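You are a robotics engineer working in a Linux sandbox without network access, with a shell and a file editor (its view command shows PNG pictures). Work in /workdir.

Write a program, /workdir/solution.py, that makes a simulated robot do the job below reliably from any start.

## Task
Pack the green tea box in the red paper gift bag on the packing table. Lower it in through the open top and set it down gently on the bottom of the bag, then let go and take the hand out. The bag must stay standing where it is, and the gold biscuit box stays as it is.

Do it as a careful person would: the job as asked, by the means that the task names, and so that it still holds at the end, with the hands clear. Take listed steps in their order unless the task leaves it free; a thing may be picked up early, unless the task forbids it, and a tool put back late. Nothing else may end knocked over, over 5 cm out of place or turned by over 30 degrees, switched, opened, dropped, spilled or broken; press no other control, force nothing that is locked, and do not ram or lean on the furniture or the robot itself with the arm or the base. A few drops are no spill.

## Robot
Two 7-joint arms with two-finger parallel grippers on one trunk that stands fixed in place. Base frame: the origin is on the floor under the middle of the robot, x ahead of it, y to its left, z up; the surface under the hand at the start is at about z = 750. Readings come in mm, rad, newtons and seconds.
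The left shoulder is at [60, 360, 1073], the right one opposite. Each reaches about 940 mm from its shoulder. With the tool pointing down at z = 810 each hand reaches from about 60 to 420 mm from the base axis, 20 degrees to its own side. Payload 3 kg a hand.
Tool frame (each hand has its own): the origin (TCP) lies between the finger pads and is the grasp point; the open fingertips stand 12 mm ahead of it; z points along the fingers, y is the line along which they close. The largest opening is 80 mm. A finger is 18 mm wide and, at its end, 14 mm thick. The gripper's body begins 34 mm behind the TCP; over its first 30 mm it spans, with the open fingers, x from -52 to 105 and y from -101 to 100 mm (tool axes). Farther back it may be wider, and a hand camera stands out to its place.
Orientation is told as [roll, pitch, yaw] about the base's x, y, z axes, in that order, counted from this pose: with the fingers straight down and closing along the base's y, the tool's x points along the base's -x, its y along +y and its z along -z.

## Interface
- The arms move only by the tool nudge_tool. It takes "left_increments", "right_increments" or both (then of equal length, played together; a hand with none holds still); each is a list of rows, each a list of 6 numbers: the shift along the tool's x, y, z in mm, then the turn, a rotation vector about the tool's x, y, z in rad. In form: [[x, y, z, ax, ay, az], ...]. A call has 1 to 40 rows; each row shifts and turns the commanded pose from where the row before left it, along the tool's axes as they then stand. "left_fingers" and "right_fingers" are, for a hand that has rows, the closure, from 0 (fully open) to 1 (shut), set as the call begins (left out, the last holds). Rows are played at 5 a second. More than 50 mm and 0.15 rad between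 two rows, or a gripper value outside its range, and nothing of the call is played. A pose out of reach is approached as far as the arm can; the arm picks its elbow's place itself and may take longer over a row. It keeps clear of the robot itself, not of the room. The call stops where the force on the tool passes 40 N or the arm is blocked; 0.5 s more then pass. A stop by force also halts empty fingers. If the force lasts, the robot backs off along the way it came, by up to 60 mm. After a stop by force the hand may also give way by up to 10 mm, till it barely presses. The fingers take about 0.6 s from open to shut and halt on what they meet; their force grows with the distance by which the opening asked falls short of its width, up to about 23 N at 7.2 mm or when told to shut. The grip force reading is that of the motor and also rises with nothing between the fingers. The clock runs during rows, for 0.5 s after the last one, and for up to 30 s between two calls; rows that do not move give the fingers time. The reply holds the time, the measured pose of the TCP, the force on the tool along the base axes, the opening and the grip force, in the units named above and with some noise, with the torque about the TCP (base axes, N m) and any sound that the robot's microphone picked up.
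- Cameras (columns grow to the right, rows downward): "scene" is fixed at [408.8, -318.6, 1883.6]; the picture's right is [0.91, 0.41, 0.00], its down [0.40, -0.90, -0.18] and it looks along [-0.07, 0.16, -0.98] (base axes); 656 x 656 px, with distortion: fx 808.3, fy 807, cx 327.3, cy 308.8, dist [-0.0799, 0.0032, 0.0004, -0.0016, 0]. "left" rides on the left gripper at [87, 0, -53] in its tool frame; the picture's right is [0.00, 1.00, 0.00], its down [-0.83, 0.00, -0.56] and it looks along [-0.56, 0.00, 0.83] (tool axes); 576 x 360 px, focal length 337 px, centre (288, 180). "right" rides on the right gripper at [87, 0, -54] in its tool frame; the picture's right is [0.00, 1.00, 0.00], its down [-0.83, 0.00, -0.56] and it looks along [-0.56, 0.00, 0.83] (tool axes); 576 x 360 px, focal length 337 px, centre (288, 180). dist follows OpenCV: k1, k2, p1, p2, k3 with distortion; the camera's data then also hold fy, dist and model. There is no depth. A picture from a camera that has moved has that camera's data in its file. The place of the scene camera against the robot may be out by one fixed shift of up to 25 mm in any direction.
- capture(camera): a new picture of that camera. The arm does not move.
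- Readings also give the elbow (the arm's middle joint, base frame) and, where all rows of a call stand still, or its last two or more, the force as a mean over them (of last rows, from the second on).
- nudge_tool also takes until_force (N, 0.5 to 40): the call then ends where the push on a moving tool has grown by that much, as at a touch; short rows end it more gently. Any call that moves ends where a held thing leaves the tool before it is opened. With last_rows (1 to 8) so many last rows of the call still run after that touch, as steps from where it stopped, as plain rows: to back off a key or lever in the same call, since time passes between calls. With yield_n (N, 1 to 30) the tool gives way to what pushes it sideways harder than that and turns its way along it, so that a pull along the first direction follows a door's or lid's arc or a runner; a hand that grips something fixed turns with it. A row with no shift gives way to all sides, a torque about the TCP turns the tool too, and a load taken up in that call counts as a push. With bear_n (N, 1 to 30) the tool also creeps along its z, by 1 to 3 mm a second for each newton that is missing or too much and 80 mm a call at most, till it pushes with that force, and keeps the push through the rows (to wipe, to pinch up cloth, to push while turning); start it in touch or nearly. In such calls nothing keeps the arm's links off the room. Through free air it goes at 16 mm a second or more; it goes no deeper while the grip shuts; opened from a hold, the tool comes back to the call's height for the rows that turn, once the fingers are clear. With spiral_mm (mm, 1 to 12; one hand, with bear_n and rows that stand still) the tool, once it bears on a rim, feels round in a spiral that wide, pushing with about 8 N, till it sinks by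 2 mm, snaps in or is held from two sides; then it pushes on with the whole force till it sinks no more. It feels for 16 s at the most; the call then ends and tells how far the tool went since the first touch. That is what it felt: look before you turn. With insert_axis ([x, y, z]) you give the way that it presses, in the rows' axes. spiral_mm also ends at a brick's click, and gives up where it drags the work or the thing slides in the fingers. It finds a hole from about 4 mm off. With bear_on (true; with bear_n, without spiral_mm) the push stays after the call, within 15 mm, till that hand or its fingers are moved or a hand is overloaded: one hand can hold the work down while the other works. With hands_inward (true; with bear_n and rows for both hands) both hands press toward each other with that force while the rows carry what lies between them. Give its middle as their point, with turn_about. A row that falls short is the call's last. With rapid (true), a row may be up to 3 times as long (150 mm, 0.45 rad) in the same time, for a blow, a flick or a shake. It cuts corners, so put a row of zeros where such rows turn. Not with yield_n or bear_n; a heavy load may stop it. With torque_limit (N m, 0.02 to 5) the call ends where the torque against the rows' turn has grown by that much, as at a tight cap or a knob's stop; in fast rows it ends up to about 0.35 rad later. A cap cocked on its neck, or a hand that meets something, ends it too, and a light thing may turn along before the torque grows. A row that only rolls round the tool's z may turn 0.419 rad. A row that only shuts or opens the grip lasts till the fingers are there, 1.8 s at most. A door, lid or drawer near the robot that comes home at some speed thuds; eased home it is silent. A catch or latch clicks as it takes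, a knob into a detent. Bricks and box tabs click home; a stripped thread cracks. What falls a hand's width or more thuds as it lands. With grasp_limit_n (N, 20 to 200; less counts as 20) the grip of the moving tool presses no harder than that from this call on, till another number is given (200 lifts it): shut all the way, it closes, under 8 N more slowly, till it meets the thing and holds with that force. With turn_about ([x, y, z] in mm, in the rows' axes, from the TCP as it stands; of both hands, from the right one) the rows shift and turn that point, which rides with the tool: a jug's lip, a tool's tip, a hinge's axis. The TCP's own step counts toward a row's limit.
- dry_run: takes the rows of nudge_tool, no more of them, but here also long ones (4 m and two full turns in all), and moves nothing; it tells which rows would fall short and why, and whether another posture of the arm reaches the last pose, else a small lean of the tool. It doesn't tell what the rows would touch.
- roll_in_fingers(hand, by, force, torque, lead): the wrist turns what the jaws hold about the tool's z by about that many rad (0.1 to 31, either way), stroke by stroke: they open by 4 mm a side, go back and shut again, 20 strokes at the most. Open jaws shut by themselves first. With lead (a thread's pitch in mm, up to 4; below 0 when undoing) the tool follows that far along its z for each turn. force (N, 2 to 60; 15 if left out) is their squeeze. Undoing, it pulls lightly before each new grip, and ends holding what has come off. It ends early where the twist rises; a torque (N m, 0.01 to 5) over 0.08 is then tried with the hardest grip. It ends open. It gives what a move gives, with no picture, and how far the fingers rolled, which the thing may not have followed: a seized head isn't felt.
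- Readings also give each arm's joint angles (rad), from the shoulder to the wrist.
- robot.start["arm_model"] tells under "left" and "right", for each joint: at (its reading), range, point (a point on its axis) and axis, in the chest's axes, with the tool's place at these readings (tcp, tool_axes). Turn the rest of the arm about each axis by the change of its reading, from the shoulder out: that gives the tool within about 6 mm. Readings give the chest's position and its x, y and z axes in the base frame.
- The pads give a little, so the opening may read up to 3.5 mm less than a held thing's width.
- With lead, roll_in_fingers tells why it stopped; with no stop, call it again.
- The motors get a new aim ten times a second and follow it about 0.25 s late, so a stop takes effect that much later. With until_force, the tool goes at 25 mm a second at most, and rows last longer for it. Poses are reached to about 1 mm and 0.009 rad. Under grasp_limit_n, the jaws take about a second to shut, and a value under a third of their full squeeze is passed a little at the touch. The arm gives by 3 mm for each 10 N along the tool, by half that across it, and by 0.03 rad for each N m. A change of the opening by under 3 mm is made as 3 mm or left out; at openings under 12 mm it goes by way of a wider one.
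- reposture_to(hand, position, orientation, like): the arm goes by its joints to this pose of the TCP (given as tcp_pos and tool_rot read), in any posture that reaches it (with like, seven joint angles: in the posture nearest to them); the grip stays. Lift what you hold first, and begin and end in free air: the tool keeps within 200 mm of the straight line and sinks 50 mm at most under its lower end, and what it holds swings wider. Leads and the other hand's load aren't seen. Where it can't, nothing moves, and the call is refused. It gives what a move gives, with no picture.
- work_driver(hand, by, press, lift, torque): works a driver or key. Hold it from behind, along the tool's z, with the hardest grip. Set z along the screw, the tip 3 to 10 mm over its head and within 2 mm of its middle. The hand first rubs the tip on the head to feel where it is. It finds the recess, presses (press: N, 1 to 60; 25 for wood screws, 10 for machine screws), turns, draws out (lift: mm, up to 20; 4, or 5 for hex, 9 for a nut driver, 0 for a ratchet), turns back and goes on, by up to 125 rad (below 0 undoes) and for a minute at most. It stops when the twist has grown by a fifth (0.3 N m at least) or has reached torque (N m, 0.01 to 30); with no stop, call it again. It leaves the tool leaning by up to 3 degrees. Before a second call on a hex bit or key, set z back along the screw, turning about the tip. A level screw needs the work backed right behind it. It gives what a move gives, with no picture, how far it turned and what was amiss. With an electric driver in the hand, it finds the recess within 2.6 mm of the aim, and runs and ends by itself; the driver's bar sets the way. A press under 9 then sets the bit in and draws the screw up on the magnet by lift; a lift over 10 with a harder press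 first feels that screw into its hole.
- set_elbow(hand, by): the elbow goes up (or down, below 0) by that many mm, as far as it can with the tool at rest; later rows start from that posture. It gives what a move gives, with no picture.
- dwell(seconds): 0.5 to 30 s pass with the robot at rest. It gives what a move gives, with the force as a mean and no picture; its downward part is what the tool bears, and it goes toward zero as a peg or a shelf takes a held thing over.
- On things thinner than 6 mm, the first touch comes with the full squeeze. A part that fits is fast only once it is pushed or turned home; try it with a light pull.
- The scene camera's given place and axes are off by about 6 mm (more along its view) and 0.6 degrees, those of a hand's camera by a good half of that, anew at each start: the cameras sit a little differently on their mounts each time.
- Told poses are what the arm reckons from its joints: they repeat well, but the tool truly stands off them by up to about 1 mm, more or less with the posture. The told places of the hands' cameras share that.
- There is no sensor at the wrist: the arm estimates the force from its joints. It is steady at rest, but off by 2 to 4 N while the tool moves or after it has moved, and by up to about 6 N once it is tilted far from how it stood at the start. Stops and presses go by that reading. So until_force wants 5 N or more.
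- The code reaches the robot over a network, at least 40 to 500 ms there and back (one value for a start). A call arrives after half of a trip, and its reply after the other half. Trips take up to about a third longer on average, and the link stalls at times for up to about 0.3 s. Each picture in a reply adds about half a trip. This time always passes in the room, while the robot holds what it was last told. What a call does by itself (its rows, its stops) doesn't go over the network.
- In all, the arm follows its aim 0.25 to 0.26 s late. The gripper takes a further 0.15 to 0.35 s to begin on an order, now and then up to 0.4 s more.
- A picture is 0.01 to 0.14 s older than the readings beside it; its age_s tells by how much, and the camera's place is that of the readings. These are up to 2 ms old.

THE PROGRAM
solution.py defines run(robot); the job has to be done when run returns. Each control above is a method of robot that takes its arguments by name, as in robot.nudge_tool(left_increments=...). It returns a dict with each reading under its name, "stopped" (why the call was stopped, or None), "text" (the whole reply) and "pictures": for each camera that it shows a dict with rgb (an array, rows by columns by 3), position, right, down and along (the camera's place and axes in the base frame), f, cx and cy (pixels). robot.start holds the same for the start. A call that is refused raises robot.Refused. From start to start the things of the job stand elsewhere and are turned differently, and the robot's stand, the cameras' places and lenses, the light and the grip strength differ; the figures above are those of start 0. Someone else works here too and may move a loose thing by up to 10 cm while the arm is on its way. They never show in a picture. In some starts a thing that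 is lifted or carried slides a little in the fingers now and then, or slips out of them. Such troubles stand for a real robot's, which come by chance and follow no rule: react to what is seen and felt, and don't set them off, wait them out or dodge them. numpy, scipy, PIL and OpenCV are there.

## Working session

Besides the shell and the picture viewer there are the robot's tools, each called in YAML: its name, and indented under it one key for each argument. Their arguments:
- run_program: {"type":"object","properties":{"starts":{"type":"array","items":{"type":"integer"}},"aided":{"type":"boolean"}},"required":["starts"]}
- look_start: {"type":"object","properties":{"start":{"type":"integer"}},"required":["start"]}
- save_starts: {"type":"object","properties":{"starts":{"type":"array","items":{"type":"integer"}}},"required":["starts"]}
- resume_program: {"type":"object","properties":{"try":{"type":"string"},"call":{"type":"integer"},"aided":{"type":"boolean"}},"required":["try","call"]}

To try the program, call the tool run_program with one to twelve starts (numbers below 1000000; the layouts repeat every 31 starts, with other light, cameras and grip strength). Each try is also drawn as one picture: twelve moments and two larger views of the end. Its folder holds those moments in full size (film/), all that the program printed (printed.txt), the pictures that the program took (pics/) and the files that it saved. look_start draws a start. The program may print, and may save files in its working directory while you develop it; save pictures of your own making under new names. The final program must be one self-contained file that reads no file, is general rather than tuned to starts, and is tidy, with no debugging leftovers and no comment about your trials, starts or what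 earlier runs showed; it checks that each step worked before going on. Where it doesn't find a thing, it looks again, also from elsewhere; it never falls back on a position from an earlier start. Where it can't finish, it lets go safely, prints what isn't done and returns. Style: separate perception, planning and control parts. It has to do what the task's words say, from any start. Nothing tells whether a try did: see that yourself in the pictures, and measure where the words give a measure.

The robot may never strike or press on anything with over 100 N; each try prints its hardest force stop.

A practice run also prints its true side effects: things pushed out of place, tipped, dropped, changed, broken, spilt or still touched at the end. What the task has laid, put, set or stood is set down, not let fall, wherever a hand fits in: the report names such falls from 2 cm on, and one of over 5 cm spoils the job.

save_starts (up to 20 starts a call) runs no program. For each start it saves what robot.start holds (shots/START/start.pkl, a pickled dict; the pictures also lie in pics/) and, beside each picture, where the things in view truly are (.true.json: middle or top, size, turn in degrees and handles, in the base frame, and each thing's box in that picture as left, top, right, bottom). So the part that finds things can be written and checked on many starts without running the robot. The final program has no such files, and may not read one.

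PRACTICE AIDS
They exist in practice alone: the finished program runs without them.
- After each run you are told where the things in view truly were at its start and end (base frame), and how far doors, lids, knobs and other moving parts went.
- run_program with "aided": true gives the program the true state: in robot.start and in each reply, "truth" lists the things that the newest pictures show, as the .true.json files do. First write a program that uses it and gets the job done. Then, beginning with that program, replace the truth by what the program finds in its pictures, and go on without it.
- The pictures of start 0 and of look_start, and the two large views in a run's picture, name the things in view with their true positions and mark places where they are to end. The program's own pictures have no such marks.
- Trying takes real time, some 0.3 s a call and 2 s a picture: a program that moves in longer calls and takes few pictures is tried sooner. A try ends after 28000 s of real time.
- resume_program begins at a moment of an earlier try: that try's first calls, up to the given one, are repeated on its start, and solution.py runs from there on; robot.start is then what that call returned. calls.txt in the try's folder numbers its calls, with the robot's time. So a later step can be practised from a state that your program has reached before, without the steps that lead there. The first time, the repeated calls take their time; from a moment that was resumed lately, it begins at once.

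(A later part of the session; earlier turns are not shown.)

```bash
cd /workdir; sed -n 150,520p src/2_planning.py
```

```text
    def track(self, joints, pose, length=500.0):
        """The nearest joints that give the pose, or None."""
        for _ in range(10):
            points, axes, tool = self.forward(joints)
            turn = cv2.Rodrigues(pose.axes @ tool.axes.T)[0][:, 0]
            error = np.concatenate([(pose.point - tool.point) / length, turn])
            if np.linalg.norm(error) < 2e-3:
                return joints
            jacobian = np.hstack([np.cross(axes, tool.point - points) / length, axes]).T
            joints = joints + jacobian.T @ np.linalg.solve(jacobian @ jacobian.T + 1e-4 * np.eye(6), error)
        return None

    def link_spheres(self, joints):
        points, axes, _ = self.forward(joints)
        wrist, bulge = points[5], -78 * self.outward * axes[5]
        upper_arm = np.linspace(points[0], points[2], 4)[1:]
        forearm = np.linspace(points[3], wrist, 5)[:-1] + np.outer([0, 0.2, 0.6, 0.9], bulge)
        centres = np.vstack([upper_arm, forearm, wrist, wrist + bulge / 2, wrist + bulge])
        return np.column_stack([centres, [70] * 3 + [70, 60, 45, 42] + [52] * 3])


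@dataclass(frozen=True, eq=False)
class Stance:
    """An arm's state: where it is, how far its fingers are open and what they hold, in the tool's frame."""
    chain: Chain
    pose: Pose
    joints: np.ndarray
    opening: float = FULL_OPENING
    load: Block = None

    def tool_spheres(self, pose):
        """Hand and load, were the hand in that pose."""
        hand = hand_spheres(pose, self.opening)
        return np.vstack([hand, edge_spheres(self.load.carried_by(pose))]) if self.load else hand

    @cached_property
    def spheres(self):
        return np.vstack([self.tool_spheres(self.pose), self.chain.link_spheres(self.joints)])

    @property
    def room_to_pillars(self):
        """What is left over the room that hand and wrist need from them."""
        hand, wrist = self.spheres[:len(HAND_SPHERES)], self.spheres[-3:]
        return min(gap_to(hand, self.chain.pillars) - 50.0, gap_to(wrist, self.chain.pillars) - 10.0)

    def above(self, pose, floor=TRAVEL_Z):
        """That pose, raised as far as hand and load need to be above the floor."""
        return pose.shifted(max(floor - lowest(self.tool_spheres(pose)), 0) * UP)


@dataclass
class Motion:
    start: Stance
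    waypoints: list
    stances: list     # close together along the way

    @property
    def hand(self):
        return self.start.chain.hand

    @property
    def end(self):
        return self.stances[-1]

    @property
    def spheres(self):
        return np.vstack([stance.spheres for stance in self.stances])

    def keeps_clear(self, obstacles, margin):
        """Whether it stays that far from each obstacle, or draws away from one that it begins nearer to."""
        for obstacle in obstacles:
            at_start = gap_to(self.start.spheres, [obstacle]) - 1.0
            for stance in self.stances:
                gone = flat_distance(stance.pose.point, self.start.pose.point)
                if gap_to(stance.spheres, [obstacle]) < min(margin, at_start + 0.1 * gone):
                    return False
        return (lowest(self.spheres) > TABLE_Z - 10.0
                and min(stance.room_to_pillars for stance in self.stances) > min(0.0, self.start.room_to_pillars - 1.0))


def follow(stance, waypoints):
    """The motion along the waypoints, or None if the arm can't make it."""
    if any(map(stance.chain.is_too_far, waypoints)):
        return None
    low, high = np.minimum(stance.chain.low, stance.joints - 0.02), np.maximum(stance.chain.high, stance.joints + 0.02)
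    stances = [stance]
    for waypoint in waypoints:
        for pose in stances[-1].pose.steps_to(waypoint, 25.0 if stance.load else 50.0, 0.25):
            joints = stance.chain.track(stances[-1].joints, pose)
            if joints is None or np.any((joints < low) | (joints > high)):
                return None
            stances.append(replace(stance, pose=pose, joints=joints))
    return Motion(stance, list(waypoints), stances[1:])


def plainest(stance, target, swivel):
    """The arm in its plainest posture, facing the target, with the upper arm turned by swivel."""
    chain = stance.chain
    joints = np.array([azimuth(target - chain.shoulder) - swivel, 0.0, swivel, 1.6, 0.0, 1.5, chain.middle[6]])
    return replace(stance, pose=Pose.of(chain.forward(joints)[2]), joints=joints)


def repostured(stance, swivel):
    """The same pose, reached from the plainest posture; or None."""
    motion = follow(plainest(stance, stance.pose.point, swivel), [stance.pose])
    return motion and motion.end


# ---- Free motions ------------------------------------------------------------------------------------

def plan_travel(stance, goal, obstacles, margin=AMPLE, floor=TRAVEL_Z):
    """Up to the floor, over and down to the goal, turning whichever way round the wrist allows."""
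    start, end = stance.above(stance.pose, floor), stance.above(goal, floor)
    if stance.chain.is_too_far(goal) or stance.chain.is_too_far(end):
        return None
    short = wrap(end.heading - start.heading)
    inward = at_height(stance.chain.shoulder - (start.point + end.point) / 2, 0)
    swings = [short] + [short - np.copysign(2 * np.pi, short)] * (floor >= TRAVEL_Z)
    for detour, swing in product((0.0, 0.2, -0.3), swings):
        over = [start.towards(end, share, swing).shifted(np.sin(np.pi * share) * detour * inward)
                for share in np.linspace(0, 1, 7)]
        motion = follow(stance, [stance.above(pose, floor) for pose in over] + [goal])
        if motion and motion.keeps_clear(obstacles, margin):
            return motion
    return None


def can_leave(stance, way, obstacles, margin):
    """Whether the arm can go that way and then straight up."""
    motion = follow(stance, way + [stance.above(way[-1])])
    return bool(motion) and motion.keeps_clear(obstacles, margin)


def plan_stroke(stance, way, obstacles, margin):
    """The motion along that way, if it keeps clear and the arm can rise from its end."""
    motion = follow(stance, way)
    clear = motion and motion.keeps_clear(obstacles, margin) and can_leave(motion.end, way[-1:], obstacles, margin)
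    return motion if clear else None


def plan_lift(stance, obstacles):
    """Take hand and load up over the bag's height, drifting away from whatever stands close."""
    def crowding(motion):
        gaps = np.array([gap_to(passing.spheres, obstacles) for passing in motion.stances])
        return np.sum(np.maximum(25.0 - gaps, 0) ** 2) + flat_distance(stance.pose.point, motion.end.pose.point)

    drifts = [np.zeros(3)] + [25.0 * direction(stance.pose.heading + k * np.pi / 4) for k in range(8)]
    raised = (stance.pose.shifted(drift + 60 * UP) for drift in drifts)
    motions = (follow(stance, [pose, stance.above(pose)]) for pose in raised)
    return min(filter(None, motions), key=crowding, default=None)


def look_pose(target, heading, distance, slant):
    """The pose whose camera sees the target from that distance, and that far from straight above on its own side."""
    pose = Pose(target + distance * (np.cos(slant) * UP + np.sin(slant) * direction(heading)),
                heading, slant - CAMERA_SLANT + LOOK_AHEAD)
    return pose.shifted(-pose.axes @ CAMERA_IN_TOOL)


def plan_look(stances, target, headings, distance, obstacles):
    """A motion to see the target from as nearly above as an arm can; earlier stances are preferred."""
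    for slants, stance in product(((0, -12, 12), (-24, 24, -36, 36)), stances):
        near_first = sorted(headings, key=lambda heading: abs(wrap(heading - stance.pose.heading)))
        for slant, heading in product(np.radians(slants), near_first):
            goal = stance.above(look_pose(target, heading, distance, slant), TRAVEL_Z + 30)
            motion = plan_travel(stance, goal, obstacles)
            if motion:
                return motion
    return None


def plan_giving_way(idle, busy, swept, obstacles, margin):
    """The shortest motion that takes the idle arm out of the space that the busy one is going to sweep.

    The hand ends high and near its own shoulder, where no furniture stands; it rises last if the busy arm is above it.
    """
    shoulder = at_height(idle.chain.shoulder, PARKING_Z)
    bearing, needed = azimuth(idle.pose.point - shoulder), min(margin, gap_between(idle.spheres, busy.spheres)) - 10
    for swing, turn in product(idle.chain.outward * np.radians(np.arange(0, 130, 10)), (0.0, 1.0, -1.0)):
        pose = Pose(shoulder + PARKING_RADIUS * direction(bearing + swing), idle.pose.heading + swing + turn, 0.0)
        if gap_between(idle.tool_spheres(pose), swept) < margin + 30:
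            continue
        for z in (PARKING_Z, idle.above(pose.raised_to(TRAVEL_Z)).point[2]):
            away = plan_travel(idle, pose.raised_to(z), obstacles)
            motion = away and follow(idle, away.waypoints + [pose])
            if (motion and gap_between(motion.end.spheres, swept) > margin
                    and gap_between(motion.spheres, busy.spheres) > needed):
                return motion
    return None


# ---- Picking up and putting down ---------------------------------------------------------------------

@dataclass(frozen=True, eq=False)
class Grip:
    """How the fingers take a resting box across its width."""
    heading: float      # about the box's length, one way or the other
    lean: float
    offset: float       # of the TCP from the box's middle, away from the camera
    depth: float        # of the TCP below the box's top
    opening: float

    def on(self, box):
        heading = self.heading + wrap(box.yaw - self.heading, np.pi)
        top = box.centre + box.size[2] / 2 * UP
        return Pose(top - self.offset * direction(heading) - self.depth * UP, heading, self.lean)


@dataclass
class Pick:
    grip: Grip
    approach: Motion
    descent: Motion
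    loaded: Stance


def hand_sweep(pose, opening):
    """The space that the open hand needs between a pose and its stand-off."""
    return np.vstack([hand_spheres(pose.backed(back), opening) for back in np.linspace(0, STAND_OFF, 7)])


def hand_fits(grip, scene, margin):
    spheres = hand_sweep(grip.on(scene.tea), grip.opening)
    return gap_to(spheres, scene.bystanders) > margin and gap_to(spheres, [scene.tea]) > 2.0


def plan_pick(stance, grip, scene, margin):
    if not hand_fits(grip, scene, margin):
        return None
    pose = grip.on(scene.tea)
    approach = plan_travel(replace(stance, opening=grip.opening), pose.backed(STAND_OFF), scene.everything, margin)
    descent = approach and follow(approach.end, [pose])
    if not descent or not descent.keeps_clear(scene.bystanders, margin):
        return None
    loaded = replace(descent.end, opening=scene.tea.size[1], load=scene.tea.seen_from(pose))
    return Pick(grip, approach, descent, loaded)


def resting_pose(pose, load):
    """That pose at the height at which the load touches the table."""
    return pose.shifted((TABLE_Z - load.carried_by(pose).corners[:, 2].min()) * UP)


def level_lean(pose, load):
    """The lean nearest to the pose's at which the load stands level."""
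    height_axis = load.carried_by(pose).axes[:, 2]
    return pose.lean - wrap(np.arctan2(height_axis @ direction(pose.heading), height_axis[2]), np.pi / 2)


def as_resting(box):
    """A level box with its sides named as it rests."""
    upward = int(np.argmax(np.abs(box.axes[2])))
    length, width = sorted(set(range(3)) - {upward}, key=lambda axis: -box.size[axis])
    size = tuple(box.size[axis] for axis in (length, width, upward))
    return Block.resting(box.centre, azimuth(box.axes[:, length]), size)


def pose_to_put(load, place, heading, lean):
    """A pose that has the load's middle over that place."""
    pose = Pose(np.zeros(3), heading, lean)
    return pose.shifted(at_height(place - load.carried_by(pose).centre, TABLE_Z))


def has_room_to_put(pose, load, obstacles, margin):
    resting = resting_pose(pose, load)
    spheres = np.vstack([hand_sweep(resting, RELEASE_OPENING), edge_spheres(load.carried_by(resting))])
    return gap_to(spheres, obstacles) > margin


def plan_put(stance, pose, obstacles, margin, floor):
    """Carry the load to above where it rests with the hand in that pose; the rest of the way down is felt."""
    if not has_room_to_put(pose, stance.load, obstacles, margin):
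        return None
    resting = resting_pose(pose, stance.load)
    motion = plan_travel(stance, stance.above(resting, min(floor, SLIDE_FLOOR)), obstacles, margin, floor)
    freed = motion and replace(motion.end, opening=RELEASE_OPENING, load=None)
    return motion if freed and can_leave(freed, [resting, resting.backed(STAND_OFF)], obstacles, margin) else None


# ---- Into the bag ------------------------------------------------------------------------------------

@dataclass(frozen=True, eq=False)
class Entry:
    """One of the ways into the bag."""
    side: int           # towards which end
    twist: float        # turns the camera towards the bag's middle
    ease: float         # less lean above the bag, where the arm reaches less far

    def waypoints(self, bag, lean=PACKING_LEAN):
        heading = bag.yaw + np.pi / 2 + self.side * self.twist
        return [Pose(bag.point(self.side * ENTRY_ALONG, across - 60 * np.sin(self.ease * share), height),
                     heading, lean - self.ease * share) for across, height, share in ENTRY]


@dataclass
class Packing:
    entry: Entry
    carry: Motion
    descent: Motion
    rim_gap: float      # between wrist and rim when the box stands on the bottom


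def plan_packing(stance, scene):
    """Carry the held box over the bag and lower it to the bottom, by the plainest way that leaves the wrist room."""
    rim, packings = as_spheres(scene.bag.rim_points + 4 * UP), []
    for ease, twist in product(np.radians([0, 10, 20]), np.radians([5, 13])):
        for entry in (Entry(side, twist, ease) for side in (1, -1)):
            waypoints = entry.waypoints(scene.bag)
            carry = plan_travel(stance, waypoints[0], scene.bystanders)
            descent = carry and follow(carry.end, waypoints[1:] + [resting_pose(waypoints[-1], stance.load)])
            if descent:
                rim_gap = gap_between(stance.chain.link_spheres(descent.end.joints), rim)
                packings.append(Packing(entry, carry, descent, rim_gap))
        if any(packing.rim_gap > -4.0 for packing in packings):
            break
    usable = [packing for packing in packings if packing.rim_gap > -10.0]
    return max(usable, key=lambda packing: packing.rim_gap, default=None)


def packing_grips(box):
    return [Grip(box.yaw + flip, PACKING_LEAN, PACKING_OFFSET, PACKING_DEPTH, opening)
            for opening, flip in product((70.0, 54.0), (0.0, np.pi))]


def fall_risk(way, scene):
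    """How likely the box is to miss the bare table, were it lost high up on that way of the hand."""
    gone = np.array([flat_distance(pose.point, way[0].point) for pose in way])
    poses = (way[np.argmin(np.abs(gone - distance))] for distance in FALL_WAYS)
    spots = np.vstack([at_height(pose.point, TABLE_Z) + FALL_SPOTS @ yaw_matrix(pose.heading).T for pose in poses])
    return np.mean(np.interp(room_at(spots, scene.bystanders), (20.0, 80.0), (1.0, 0.0)))


def rough_fall_risk(box, scene):
    """The risk on the straight way to the bag, with the camera over the end to which the box's yaw points."""
    pose, over_bag = packing_grips(box)[0].on(box), Entry(1, 0.0, 0.0).waypoints(scene.bag)[0]
    return fall_risk([pose] + pose.steps_to(over_bag.raised_to(pose.point[2]), 50.0, np.pi), scene)


def can_pack(stance, scene):
    """Whether that arm could lower the box into the bag at all."""
    box = Block.resting(np.zeros(2), 0.0, UPRIGHT)
    loaded = replace(stance, opening=UPRIGHT[1], load=box.seen_from(packing_grips(box)[0].on(box)))
    return any(plan_packing(plainest(loaded, scene.bag.centre, swivel), scene) for swivel in SWIVELS)


# ---- The next step -----------------------------------------------------------------------------------

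@dataclass
class Pack:
    """Take the upright box into the bag."""
    pick: Pick
    lift: Motion
    risk: float


@dataclass
class Move:
    """Take the box and put it down elsewhere or another way up."""
    pick: Pick
    carry: Motion


@dataclass
class Tip:
    """Turn the flat box, which is too wide to grip, onto its side."""
    approach: Motion
    stroke: Motion
    after: Block
```

```bash
cd /workdir; cat src/3_control.py src/4_job.py
```

```text
# ======================================================================================================
# Control
# ======================================================================================================

ROWS_PER_CALL = 40
TOOL_AT_ZERO = np.diag([-1.0, 1.0, -1.0])
GUARD_FORCE, TOUCH_FORCE, DRAG_FORCE = 10.0, 6.0, 12.0

# The longest shift and turn of one row.
EMPTY_PACE, LOADED_PACE, GENTLE_PACE = (40.0, 0.13), (25.0, 0.08), (12.0, 0.06)
TIP_PACE, DRAG_PACE, CAREFUL_PACE, TOUCH_PACE = (5.0, 0.06), (2.5, 0.025), (5.0, 0.03), (1.5, 0.03)


class Setback(Exception):
    """A step did not turn out as it should."""


class Slip(Setback):
    def __init__(self, place):
        super().__init__("the box slipped out of the fingers")
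        self.place = place


class Body:
    """Moves the arms and keeps their readings."""

    def __init__(self, robot):
        self.robot, self.readings = robot, robot.start
        chest = Frame(np.array(robot.start["chest position"], float), np.array(robot.start["chest axes"], float).T)
        self.chains = {hand: Chain(hand, robot.start["arm_model"][hand], chest, self.joints(hand), self.tool(hand))
                       for hand in HANDS}
        self.loads = dict.fromkeys(HANDS)

    def tool(self, hand):
        axes = Rotation.from_euler("xyz", self.readings[f"{hand}_tool_rot"]).as_matrix() @ TOOL_AT_ZERO
        return Frame(np.array(self.readings[f"{hand}_tcp_pos"], float), axes)

    def pose(self, hand):
        return Pose.of(self.tool(hand))

    def opening(self, hand):
        return self.readings[f"{hand}_gripper_width"]

    def joints(self, hand):
        return np.array(self.readings[f"{hand}_joint angles"], float)

    def stance(self, hand):
        return Stance(self.chains[hand], self.pose(hand), self.joints(hand), self.opening(hand), self.loads[hand])

    def grips_box(self, hand):
        return abs(self.opening(hand) - UPRIGHT[1]) < 6.0

    def picture(self, camera):
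        return self.robot.capture(camera=camera)["pictures"][camera]

    def command(self, control, **arguments):
        """Gives the reason for a stop, or None."""
        try:
            self.readings = control(**arguments)
        except self.robot.Refused as refusal:
            raise Setback(f"a move was refused ({refusal})") from refusal
        for holder in HANDS:
            if self.loads[holder] and not self.grips_box(holder):
                self.loads[holder] = None
                raise Slip(self.tool(holder).point)
        return self.readings["stopped"]

    def nudge(self, hand, rows, **options):
        return self.command(self.robot.nudge_tool, **{f"{hand}_increments": rows}, **options)

    def assume(self, stance):
        """Change to that posture of the arm; the hand ends where it is."""
        hand = stance.chain.hand
        if np.abs(stance.joints - self.joints(hand)).max() > 0.1:
            stopped = self.command(self.robot.reposture_to, hand=hand, like=stance.joints.tolist(),
                                   position=self.readings[f"{hand}_tcp_pos"],
                                   orientation=self.readings[f"{hand}_tool_rot"])
            if stopped:
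                raise Setback(f"the {hand} arm did not change its posture ({stopped})")

    def play(self, hand, waypoints, pace, **options):
        """Go along the waypoints; gives why the hand did not get to their end, or None."""
        poses = [self.pose(hand)]
        for waypoint in waypoints:
            poses += poses[-1].steps_to(waypoint, *pace)
        for first in range(0, len(poses) - 1, ROWS_PER_CALL):
            part = poses[first:first + ROWS_PER_CALL + 1]
            rows = [[*map(float, (b.point - a.point) @ a.axes), *map(float, turn_vector(a.axes.T @ b.axes))]
                    for a, b in zip(part, part[1:])]
            stopped = self.nudge(hand, rows, **options)
            if stopped:
                return stopped
            tool, aim = self.tool(hand), part[-1]
            shift, turn = aim.point - tool.point, turn_vector(tool.axes.T @ aim.axes)
            if np.linalg.norm(shift) > 10 or np.linalg.norm(turn) > 0.05:
                return "the arm fell short"
        return None

    def move(self, hand, waypoints, pace=None, **options):
        stopped = self.play(hand, waypoints, pace or (LOADED_PACE if self.loads[hand] else EMPTY_PACE), **options)
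        if stopped:
            raise Setback(f"a move of the {hand} hand ended early ({stopped})")

    def feel_along(self, hand, waypoints):
        self.move(hand, waypoints, CAREFUL_PACE, until_force=GUARD_FORCE)

    def back_off(self, hand, distance):
        self.move(hand, [self.pose(hand).backed(distance)], LOADED_PACE)

    def set_fingers(self, hand, opening):
        self.loads[hand] = None
        for _ in range(3):
            if abs(self.opening(hand) - opening) < 2.0:
                return
            self.nudge(hand, [[0.0] * 6] * 4, **{f"{hand}_fingers": 1 - opening / FULL_OPENING})
        raise Setback("the fingers did not open")

    def take(self, hand, load):
        self.nudge(hand, [[0.0] * 6] * 5, **{f"{hand}_fingers": 1.0})
        if not self.grips_box(hand):
            raise Setback("the fingers did not close on the box")
        self.loads[hand] = load

    def touch_down(self, hand, slack):
        """Lower the load until it stands at the table's height; it may have slid down in the fingers by slack."""
        resting, height = resting_pose(self.pose(hand), self.loads[hand]), np.inf
        for _ in range(4):
            stopped = self.play(hand, [resting.shifted(-6 * UP)], TOUCH_PACE, until_force=TOUCH_FORCE)
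            before, height = height, self.tool(hand).point[2] - resting.point[2]
            if height < 3.0 or (height < slack and before - height < 2.0):
                return
        raise Setback(f"the box did not come to stand ({stopped})")


# ======================================================================================================
# The job
# ======================================================================================================

MOST_ROUNDS, MOST_SETBACKS_IN_A_ROW, MOST_SHIFTS_FOR_ROOM = 80, 6, 2
SEARCH_PLACES = [np.array([x, y, TABLE_Z]) for x in (500.0, 800.0) for y in (0.0, 350.0, -350.0, 650.0)]
ALL_ROUND = np.pi / 2 * np.arange(4)

# The looks at the tea box: how far aside in x and y, from what distance, and the match that will do.
TEA_LOOKS = ((0, 0, 400, 0.85), (0, 0, 400, 0.85), (60, 0, 450, 0.85), (-60, 0, 450, 0.8), (0, 60, 450, 0.7),
             (0, 0, 370, 0.7))


class Job:
    def __init__(self, robot):
        self.body, self.scene = Body(robot), Scene()
        self.mounts = dict.fromkeys(("scene", *HANDS), np.zeros(6))
        self.uncalibrated = set(HANDS)
        self.hands = list(HANDS)        # in the order of preference
        self.packers = []               # those that reach into the bag
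        self.table_views = []           # by the free hands since the last setback
        self.looked_round = False       # since the last setback
        self.taken_from = None          # the hand's pose at the last grasp
        self.shifts = 0                 # of the upright box since it last slipped
        self.set_down_in_bag = False
        self.note_roughly([self.view(camera, picture) for camera, picture in robot.start["pictures"].items()])

    # ---- Looking ----

    def view(self, camera, picture=None):
        view = View(picture or self.body.picture(camera), camera in HANDS, self.mounts[camera])
        if camera in self.uncalibrated and self.body.opening(camera) > FULL_OPENING - 2:
            mount = fit_mount(view.mounted(np.zeros(6)), self.body.tool(camera), self.body.opening(camera))
            if mount is not None:
                self.mounts[camera] = view.mount = mount
                self.uncalibrated.remove(camera)
        if camera in HANDS and not self.body.loads[camera]:
            self.table_views.append(view)
        return view

    def note_roughly(self, views):
        """Fill in what is not known from the best of these pictures."""
        if not self.scene.bag:
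            score, bag = max(map(guess_bag, views), key=lambda guess: guess[0])
            self.scene.bag = bag if score > 0.22 else None
        if not self.scene.tea:
            self.scene.tea = best_box(map(sight_tea, views), 0.45)
        if not self.scene.gold:
            self.scene.gold = best_box(map(sight_gold, views), 0.6)

    def look_at(self, target, headings, distance):
        """A picture from above by a free hand; None if none gets there."""
        stances = [stance for stance in self.stances() if not stance.load]
        motion = plan_look(stances, target, headings, distance, self.scene.everything)
        if not motion:
            return None
        self.travel(motion)
        return self.view(motion.hand)

    def search(self, name):
        """Look about until the bag or the tea box is known roughly."""
        if not getattr(self.scene, name):
            self.note_roughly([self.view(camera) for camera in ("scene", *HANDS)])
        for place in SEARCH_PLACES:
            if getattr(self.scene, name):
                return
            view = self.look_at(place, (0.0, np.pi), 600.0)
            self.note_roughly([view] * bool(view) + [self.view("scene")])
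        if not getattr(self.scene, name):
            raise Setback(f"the {name} was not found")

    def measure_bag(self):
        """Fit the bag's rim in a picture from above; gives that picture."""
        for distance in (310.0, 310.0, 340.0, 280.0):
            self.search("bag")
            guess = self.scene.bag
            self.choose_hands()
            view = self.look_at(guess.centre, guess.yaw + ALL_ROUND[1::2], distance)
            if not view:
                continue
            score, rough = guess_bag(view)
            fit = fit_rim(view, rough)
            if fit.match > 0.6 and fit.length > 600 and fit.ends > 60:
                self.scene.bag = fit.bag
                return view
            self.scene.bag = rough if score > 0.22 else None
        raise Setback("the bag's rim could not be made out")

    def measure_tea(self):
        """Fit the tea box in a picture from above, stepping aside if glare spoils the fit; gives that picture."""
        for aside_x, aside_y, distance, least_match in TEA_LOOKS:
            self.search("tea")
            guess = self.scene.tea
            view = self.look_at(guess.centre + [aside_x, aside_y, guess.size[2] / 2], guess.yaw + ALL_ROUND, distance)
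            if not view:
                continue
            seen = sight_tea(view)
            self.scene.tea = best_box([seen], 0.45)
            if seen and seen.whole and seen.match > least_match and flat_distance(seen.block.centre, guess.centre) < 50:
                return view
        raise Setback("the tea box could not be made out")

    def measure_gold(self, view):
        """Fit the gold box in that picture, or in one of its own if it stands near the tea box and is not seen well."""
        def fits_in(view):
            seen = view and sight_gold(view)
            if seen and seen.match > 0.7 and (seen.whole or not self.scene.gold):
                self.scene.gold = seen.block
                return seen.whole
            return False

        if not fits_in(view) and self.scene.gold and flat_distance(self.scene.gold.centre, self.scene.tea.centre) < 250:
            fits_in(self.look_at(self.scene.gold.centre + UPRIGHT[2] / 2 * UP, self.scene.gold.yaw + ALL_ROUND, 400.0))

    def survey(self):
        """Measure the things anew; gives whether the tea box is seen in the bag."""
        view = self.measure_bag()
        seen = sight_tea(view)
        if seen and self.scene.bag.holds(seen.block):
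            return True
        view = self.measure_tea()
        if self.scene.bag.holds(self.scene.tea):
            return True
        self.measure_gold(view)
        return False

    def check_load(self, hand):
        """See how the box sits in the fingers now; gives the picture."""
        view = self.view(hand)
        load = sight_held_box(view, self.body.tool(hand), self.body.loads[hand])
        if load:
            self.body.loads[hand] = load
        return view, bool(load)

    # ---- Moving ----

    def stances(self):
        """How the arms stand, and then the other postures that a free arm could change to."""
        present = [self.body.stance(hand) for hand in self.hands]
        others = [repostured(stance, swivel) for stance in present for swivel in SWIVELS if not stance.load]
        return present + [stance for stance in others if stance]

    def choose_hands(self):
        """Prefer an arm that can pack, and of those the one nearer to its work."""
        self.packers = [hand for hand in HANDS if can_pack(self.body.stance(hand), self.scene)]
        things = [thing.centre for thing in (self.scene.bag, self.scene.tea) if thing]
        farthest = {hand: max(flat_distance(chain.shoulder, thing) for thing in things)
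                    for hand, chain in self.body.chains.items()}
        self.hands.sort(key=lambda hand: (hand not in self.packers, farthest[hand]))

    def make_room(self, *motions):
        """Take the other arm out of the way of these motions, if it is in it."""
        busy, other = self.body.stance(motions[0].hand), HANDS[1 - HANDS.index(motions[0].hand)]
        swept = np.vstack([motion.spheres for motion in motions])
        gap = gap_between(self.body.stance(other).spheres, swept)
        if gap > 35.0:
            return
        postures = [stance for stance in self.stances() if stance.chain.hand == other]
        motion = first_of(plan_giving_way(idle, busy, swept, self.scene.everything, margin)
                          for margin in (50.0, 15.0) if margin > gap for idle in postures)
        if motion:
            self.body.assume(motion.start)
            self.body.move(other, motion.waypoints)
        elif gap < 0:
            raise Setback("the other arm can't get out of the way")

    def travel(self, motion, *then, pace=None):
        self.make_room(motion, *then)
        self.body.assume(motion.start)
        self.body.move(motion.hand, motion.waypoints, pace)

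    def come_close(self, approach, *then):
        """Bring the open hand over the tea box and see that it is still where it was; gives the box."""
        self.body.set_fingers(approach.hand, approach.start.opening)
        self.travel(approach, *then)
        view = self.view(approach.hand)
        seen = refit_box(view, view.green, self.scene.tea, (40, 20, 12, 8))
        if seen.match < 0.6 or displacement(seen.block, self.scene.tea, 45.0) > 10:
            raise Setback("the tea box has moved")
        return seen.block

    def pick_up(self, pick, *then):
        """Close the fingers on the tea box; gives the hand."""
        body, hand = self.body, pick.approach.hand
        self.scene.tea = self.come_close(pick.approach, pick.descent, *then)
        pose = pick.grip.on(self.scene.tea)
        try:
            body.feel_along(hand, [pose.backed(STAND_OFF - 10), pose])
            expected = self.scene.tea.seen_from(body.tool(hand))
            between = sight_held_box(self.view(hand), body.tool(hand), expected)
            if not between or np.linalg.norm(between.centre - expected.centre) > 7:
                raise Setback("the tea box is not between the fingers")
            body.take(hand, replace(between, centre=between.centre * [1, 0, 1]))
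        except Setback:
            body.set_fingers(hand, pick.grip.opening)
            body.move(hand, [pose.backed(STAND_OFF)], GENTLE_PACE)
            raise
        self.taken_from = body.pose(hand)
        return hand

    def carry_to(self, hand, poses, planned=None):
        """Take the held box to just above the table, level, with the hand at the first of these places that will do."""
        stance = self.body.stance(hand)
        level = (replace(pose, lean=level_lean(pose, stance.load)) for pose in poses)
        motion = first_of(plan_put(stance, pose, self.scene.bystanders, margin, floor)
                          for pose in level for margins in MARGINS for floor in FLOORS for margin in margins) or planned
        if not motion:
            raise Setback("there is no room to put the box down")
        self.travel(replace(motion, start=stance), pace=GENTLE_PACE)

    def put_down(self, hand, poses, planned=None):
        """Stand the held box on the table with the hand at one of these places, and draw the hand back."""
        body = self.body
        self.carry_to(hand, poses, planned)
        _, load_seen = self.check_load(hand)
        if abs(level_lean(body.pose(hand), body.loads[hand]) - body.pose(hand).lean) > np.radians(4):
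            self.carry_to(hand, [body.pose(hand)])
        self.let_go(hand, 12.0 if load_seen else 26.0)
        body.back_off(hand, STAND_OFF)

    def let_go(self, hand, slack):
        self.body.touch_down(hand, slack)
        self.scene.tea = as_resting(self.body.loads[hand].carried_by(self.body.tool(hand)))
        self.body.set_fingers(hand, RELEASE_OPENING)

    def hover_over_bag(self, hand):
        """Carry the held box over the bag's mouth, following the bag if it has been moved; gives the way in.

        The box hides most of the rim from this hand's camera; where that leaves doubt, the free hand looks.
        """
        body, bag_steady = self.body, False
        for _ in range(3):
            bag, packing = self.scene.bag, plan_packing(body.stance(hand), self.scene)
            if not packing:
                raise Setback("the hand can't get into the bag from here")
            self.travel(packing.carry, packing.descent)
            view, load_seen = self.check_load(hand)
            lean = level_lean(packing.descent.end.pose, body.loads[hand])
            if not load_seen or abs(lean - PACKING_LEAN) > np.radians(6):
                raise Setback("the box has shifted in the fingers")
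            if bag_steady or shows_in_place(view, bag):
                return packing.entry.waypoints(bag, lean)
            self.measure_bag()
            bag_steady = displacement(self.scene.bag, bag, 100.0) < 10
        raise Setback("the bag is not where it was measured")

    # ---- Steps ----

    def pack(self, step):
        """Take the box, lower it to the bottom of the bag, let go and take the hand out."""
        body, hand = self.body, self.pick_up(step.pick, step.lift)
        body.move(hand, step.lift.waypoints[:1], GENTLE_PACE)
        body.move(hand, step.lift.waypoints[1:])
        way_in = self.hover_over_bag(hand)
        way_in.append(resting_pose(way_in[-1], body.loads[hand]).shifted(20 * UP))
        try:
            body.feel_along(hand, way_in)
            self.let_go(hand, 18.0)
            self.set_down_in_bag = True
        finally:
            height = body.pose(hand).point[2]
            body.move(hand, [pose for pose in reversed(way_in) if pose.point[2] > height], (8.0, 0.03))

    def move(self, step):
        self.shifts += self.scene.tea.size == UPRIGHT
        self.put_down(self.pick_up(step.pick, step.carry), [step.carry.end.pose], step.carry)

    def begin_stroke(self, step):
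        """Bring the fingertips over the box; gives the hand and its way, fitted to where the box is seen from there."""
        seen = self.come_close(step.approach, step.stroke)
        return step.stroke.hand, [pose.going_with(self.scene.tea, seen) for pose in step.stroke.waypoints]

    def tip(self, step):
        hand, way = self.begin_stroke(step)
        self.body.feel_along(hand, way[:1])
        self.body.move(hand, way[1:], TIP_PACE)
        self.scene.tea = step.after

    def drag(self, step):
        """Bear on the box and slide it; if the fingertips catch on the way, the next step begins from there."""
        body, (hand, way) = self.body, self.begin_stroke(step)
        body.feel_along(hand, [way[0].backed(20.0)])
        if not body.play(hand, [way[0].backed(-8.0)], TOUCH_PACE, until_force=TOUCH_FORCE):
            raise Setback("the fingertips did not meet the box")
        under_hand = self.scene.tea.seen_from(body.tool(hand))
        body.play(hand, way[1:-1], DRAG_PACE, bear_n=DRAG_FORCE)
        self.scene.tea = as_resting(under_hand.carried_by(body.tool(hand)))
        body.play(hand, [body.pose(hand).shifted(STAND_OFF * UP)], LOADED_PACE)

    def choose_step(self):
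        """See the table round the tea box and plan; if nothing can be done, see more of it and plan again."""
        tea, bag = self.scene.tea, self.scene.bag
        round_tea = [(tea.centre + 220 * direction(bearing), ALL_ROUND, 480.0) for bearing in ALL_ROUND]
        beside_bag = [(bag.point(0, across, 0), bag.yaw + ALL_ROUND[1::2], 520.0) for across in (200, -200)]
        stages = ([], round_tea + beside_bag) if self.looked_round else (round_tea, beside_bag)
        self.looked_round = True
        for looks in stages:
            for look in looks:
                self.look_at(*look)
            self.scene.clutter = Clutter(self.table_views, self.scene.tea)
            self.choose_hands()
            planner = StepPlanner(self.stances(), self.packers)
            step = self.packers and planner.next_step(self.scene, wary=self.shifts < MOST_SHIFTS_FOR_ROOM)
            if step:
                return step
        raise Setback("no arm finds a way to take the box into the bag")

    def clear_hands(self):
        """Stand a held box down, open the fingers and take the hands up."""
        for hand in HANDS:
            if self.body.loads[hand]:
                self.put_down(hand, poses_to_put_back(self.body.stance(hand), self.taken_from, self.scene))
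            self.body.set_fingers(hand, max(self.body.opening(hand), RELEASE_OPENING))
            stance = self.body.stance(hand)
            lift = lowest(stance.spheres[:len(HAND_SPHERES)]) < RIM_Z and plan_lift(stance, self.scene.everything)
            if lift:
                self.travel(lift)

    # ---- The whole ----

    def run(self):
        setbacks = 0
        for _ in range(MOST_ROUNDS):
            try:
                self.clear_hands()
                if self.survey():
                    print("The tea box is packed in the bag." if self.set_down_in_bag else
                          "Not done: the tea box is in the bag, but it fell in and was not set down.")
                    return
                step = self.choose_step()
                {Pack: self.pack, Move: self.move, Tip: self.tip, Drag: self.drag}[type(step)](step)
                setbacks = 0
            except Setback as setback:
                print(f"Setback: {setback}.")
                self.table_views, self.looked_round = [], False
                if isinstance(setback, Slip):
                    self.scene.tea, self.shifts = Block.resting(setback.place, 0.0, UPRIGHT), 0
                else:
                    setbacks += 1
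                if setbacks == MOST_SETBACKS_IN_A_ROW:
                    break
        self.give_up()

    def give_up(self):
        try:
            self.clear_hands()
        except Setback as setback:
            print(f"The hands could not be cleared: {setback}.")
        print("Not done: the tea box is not packed in the bag.")


def run(robot):
    Job(robot).run()
```

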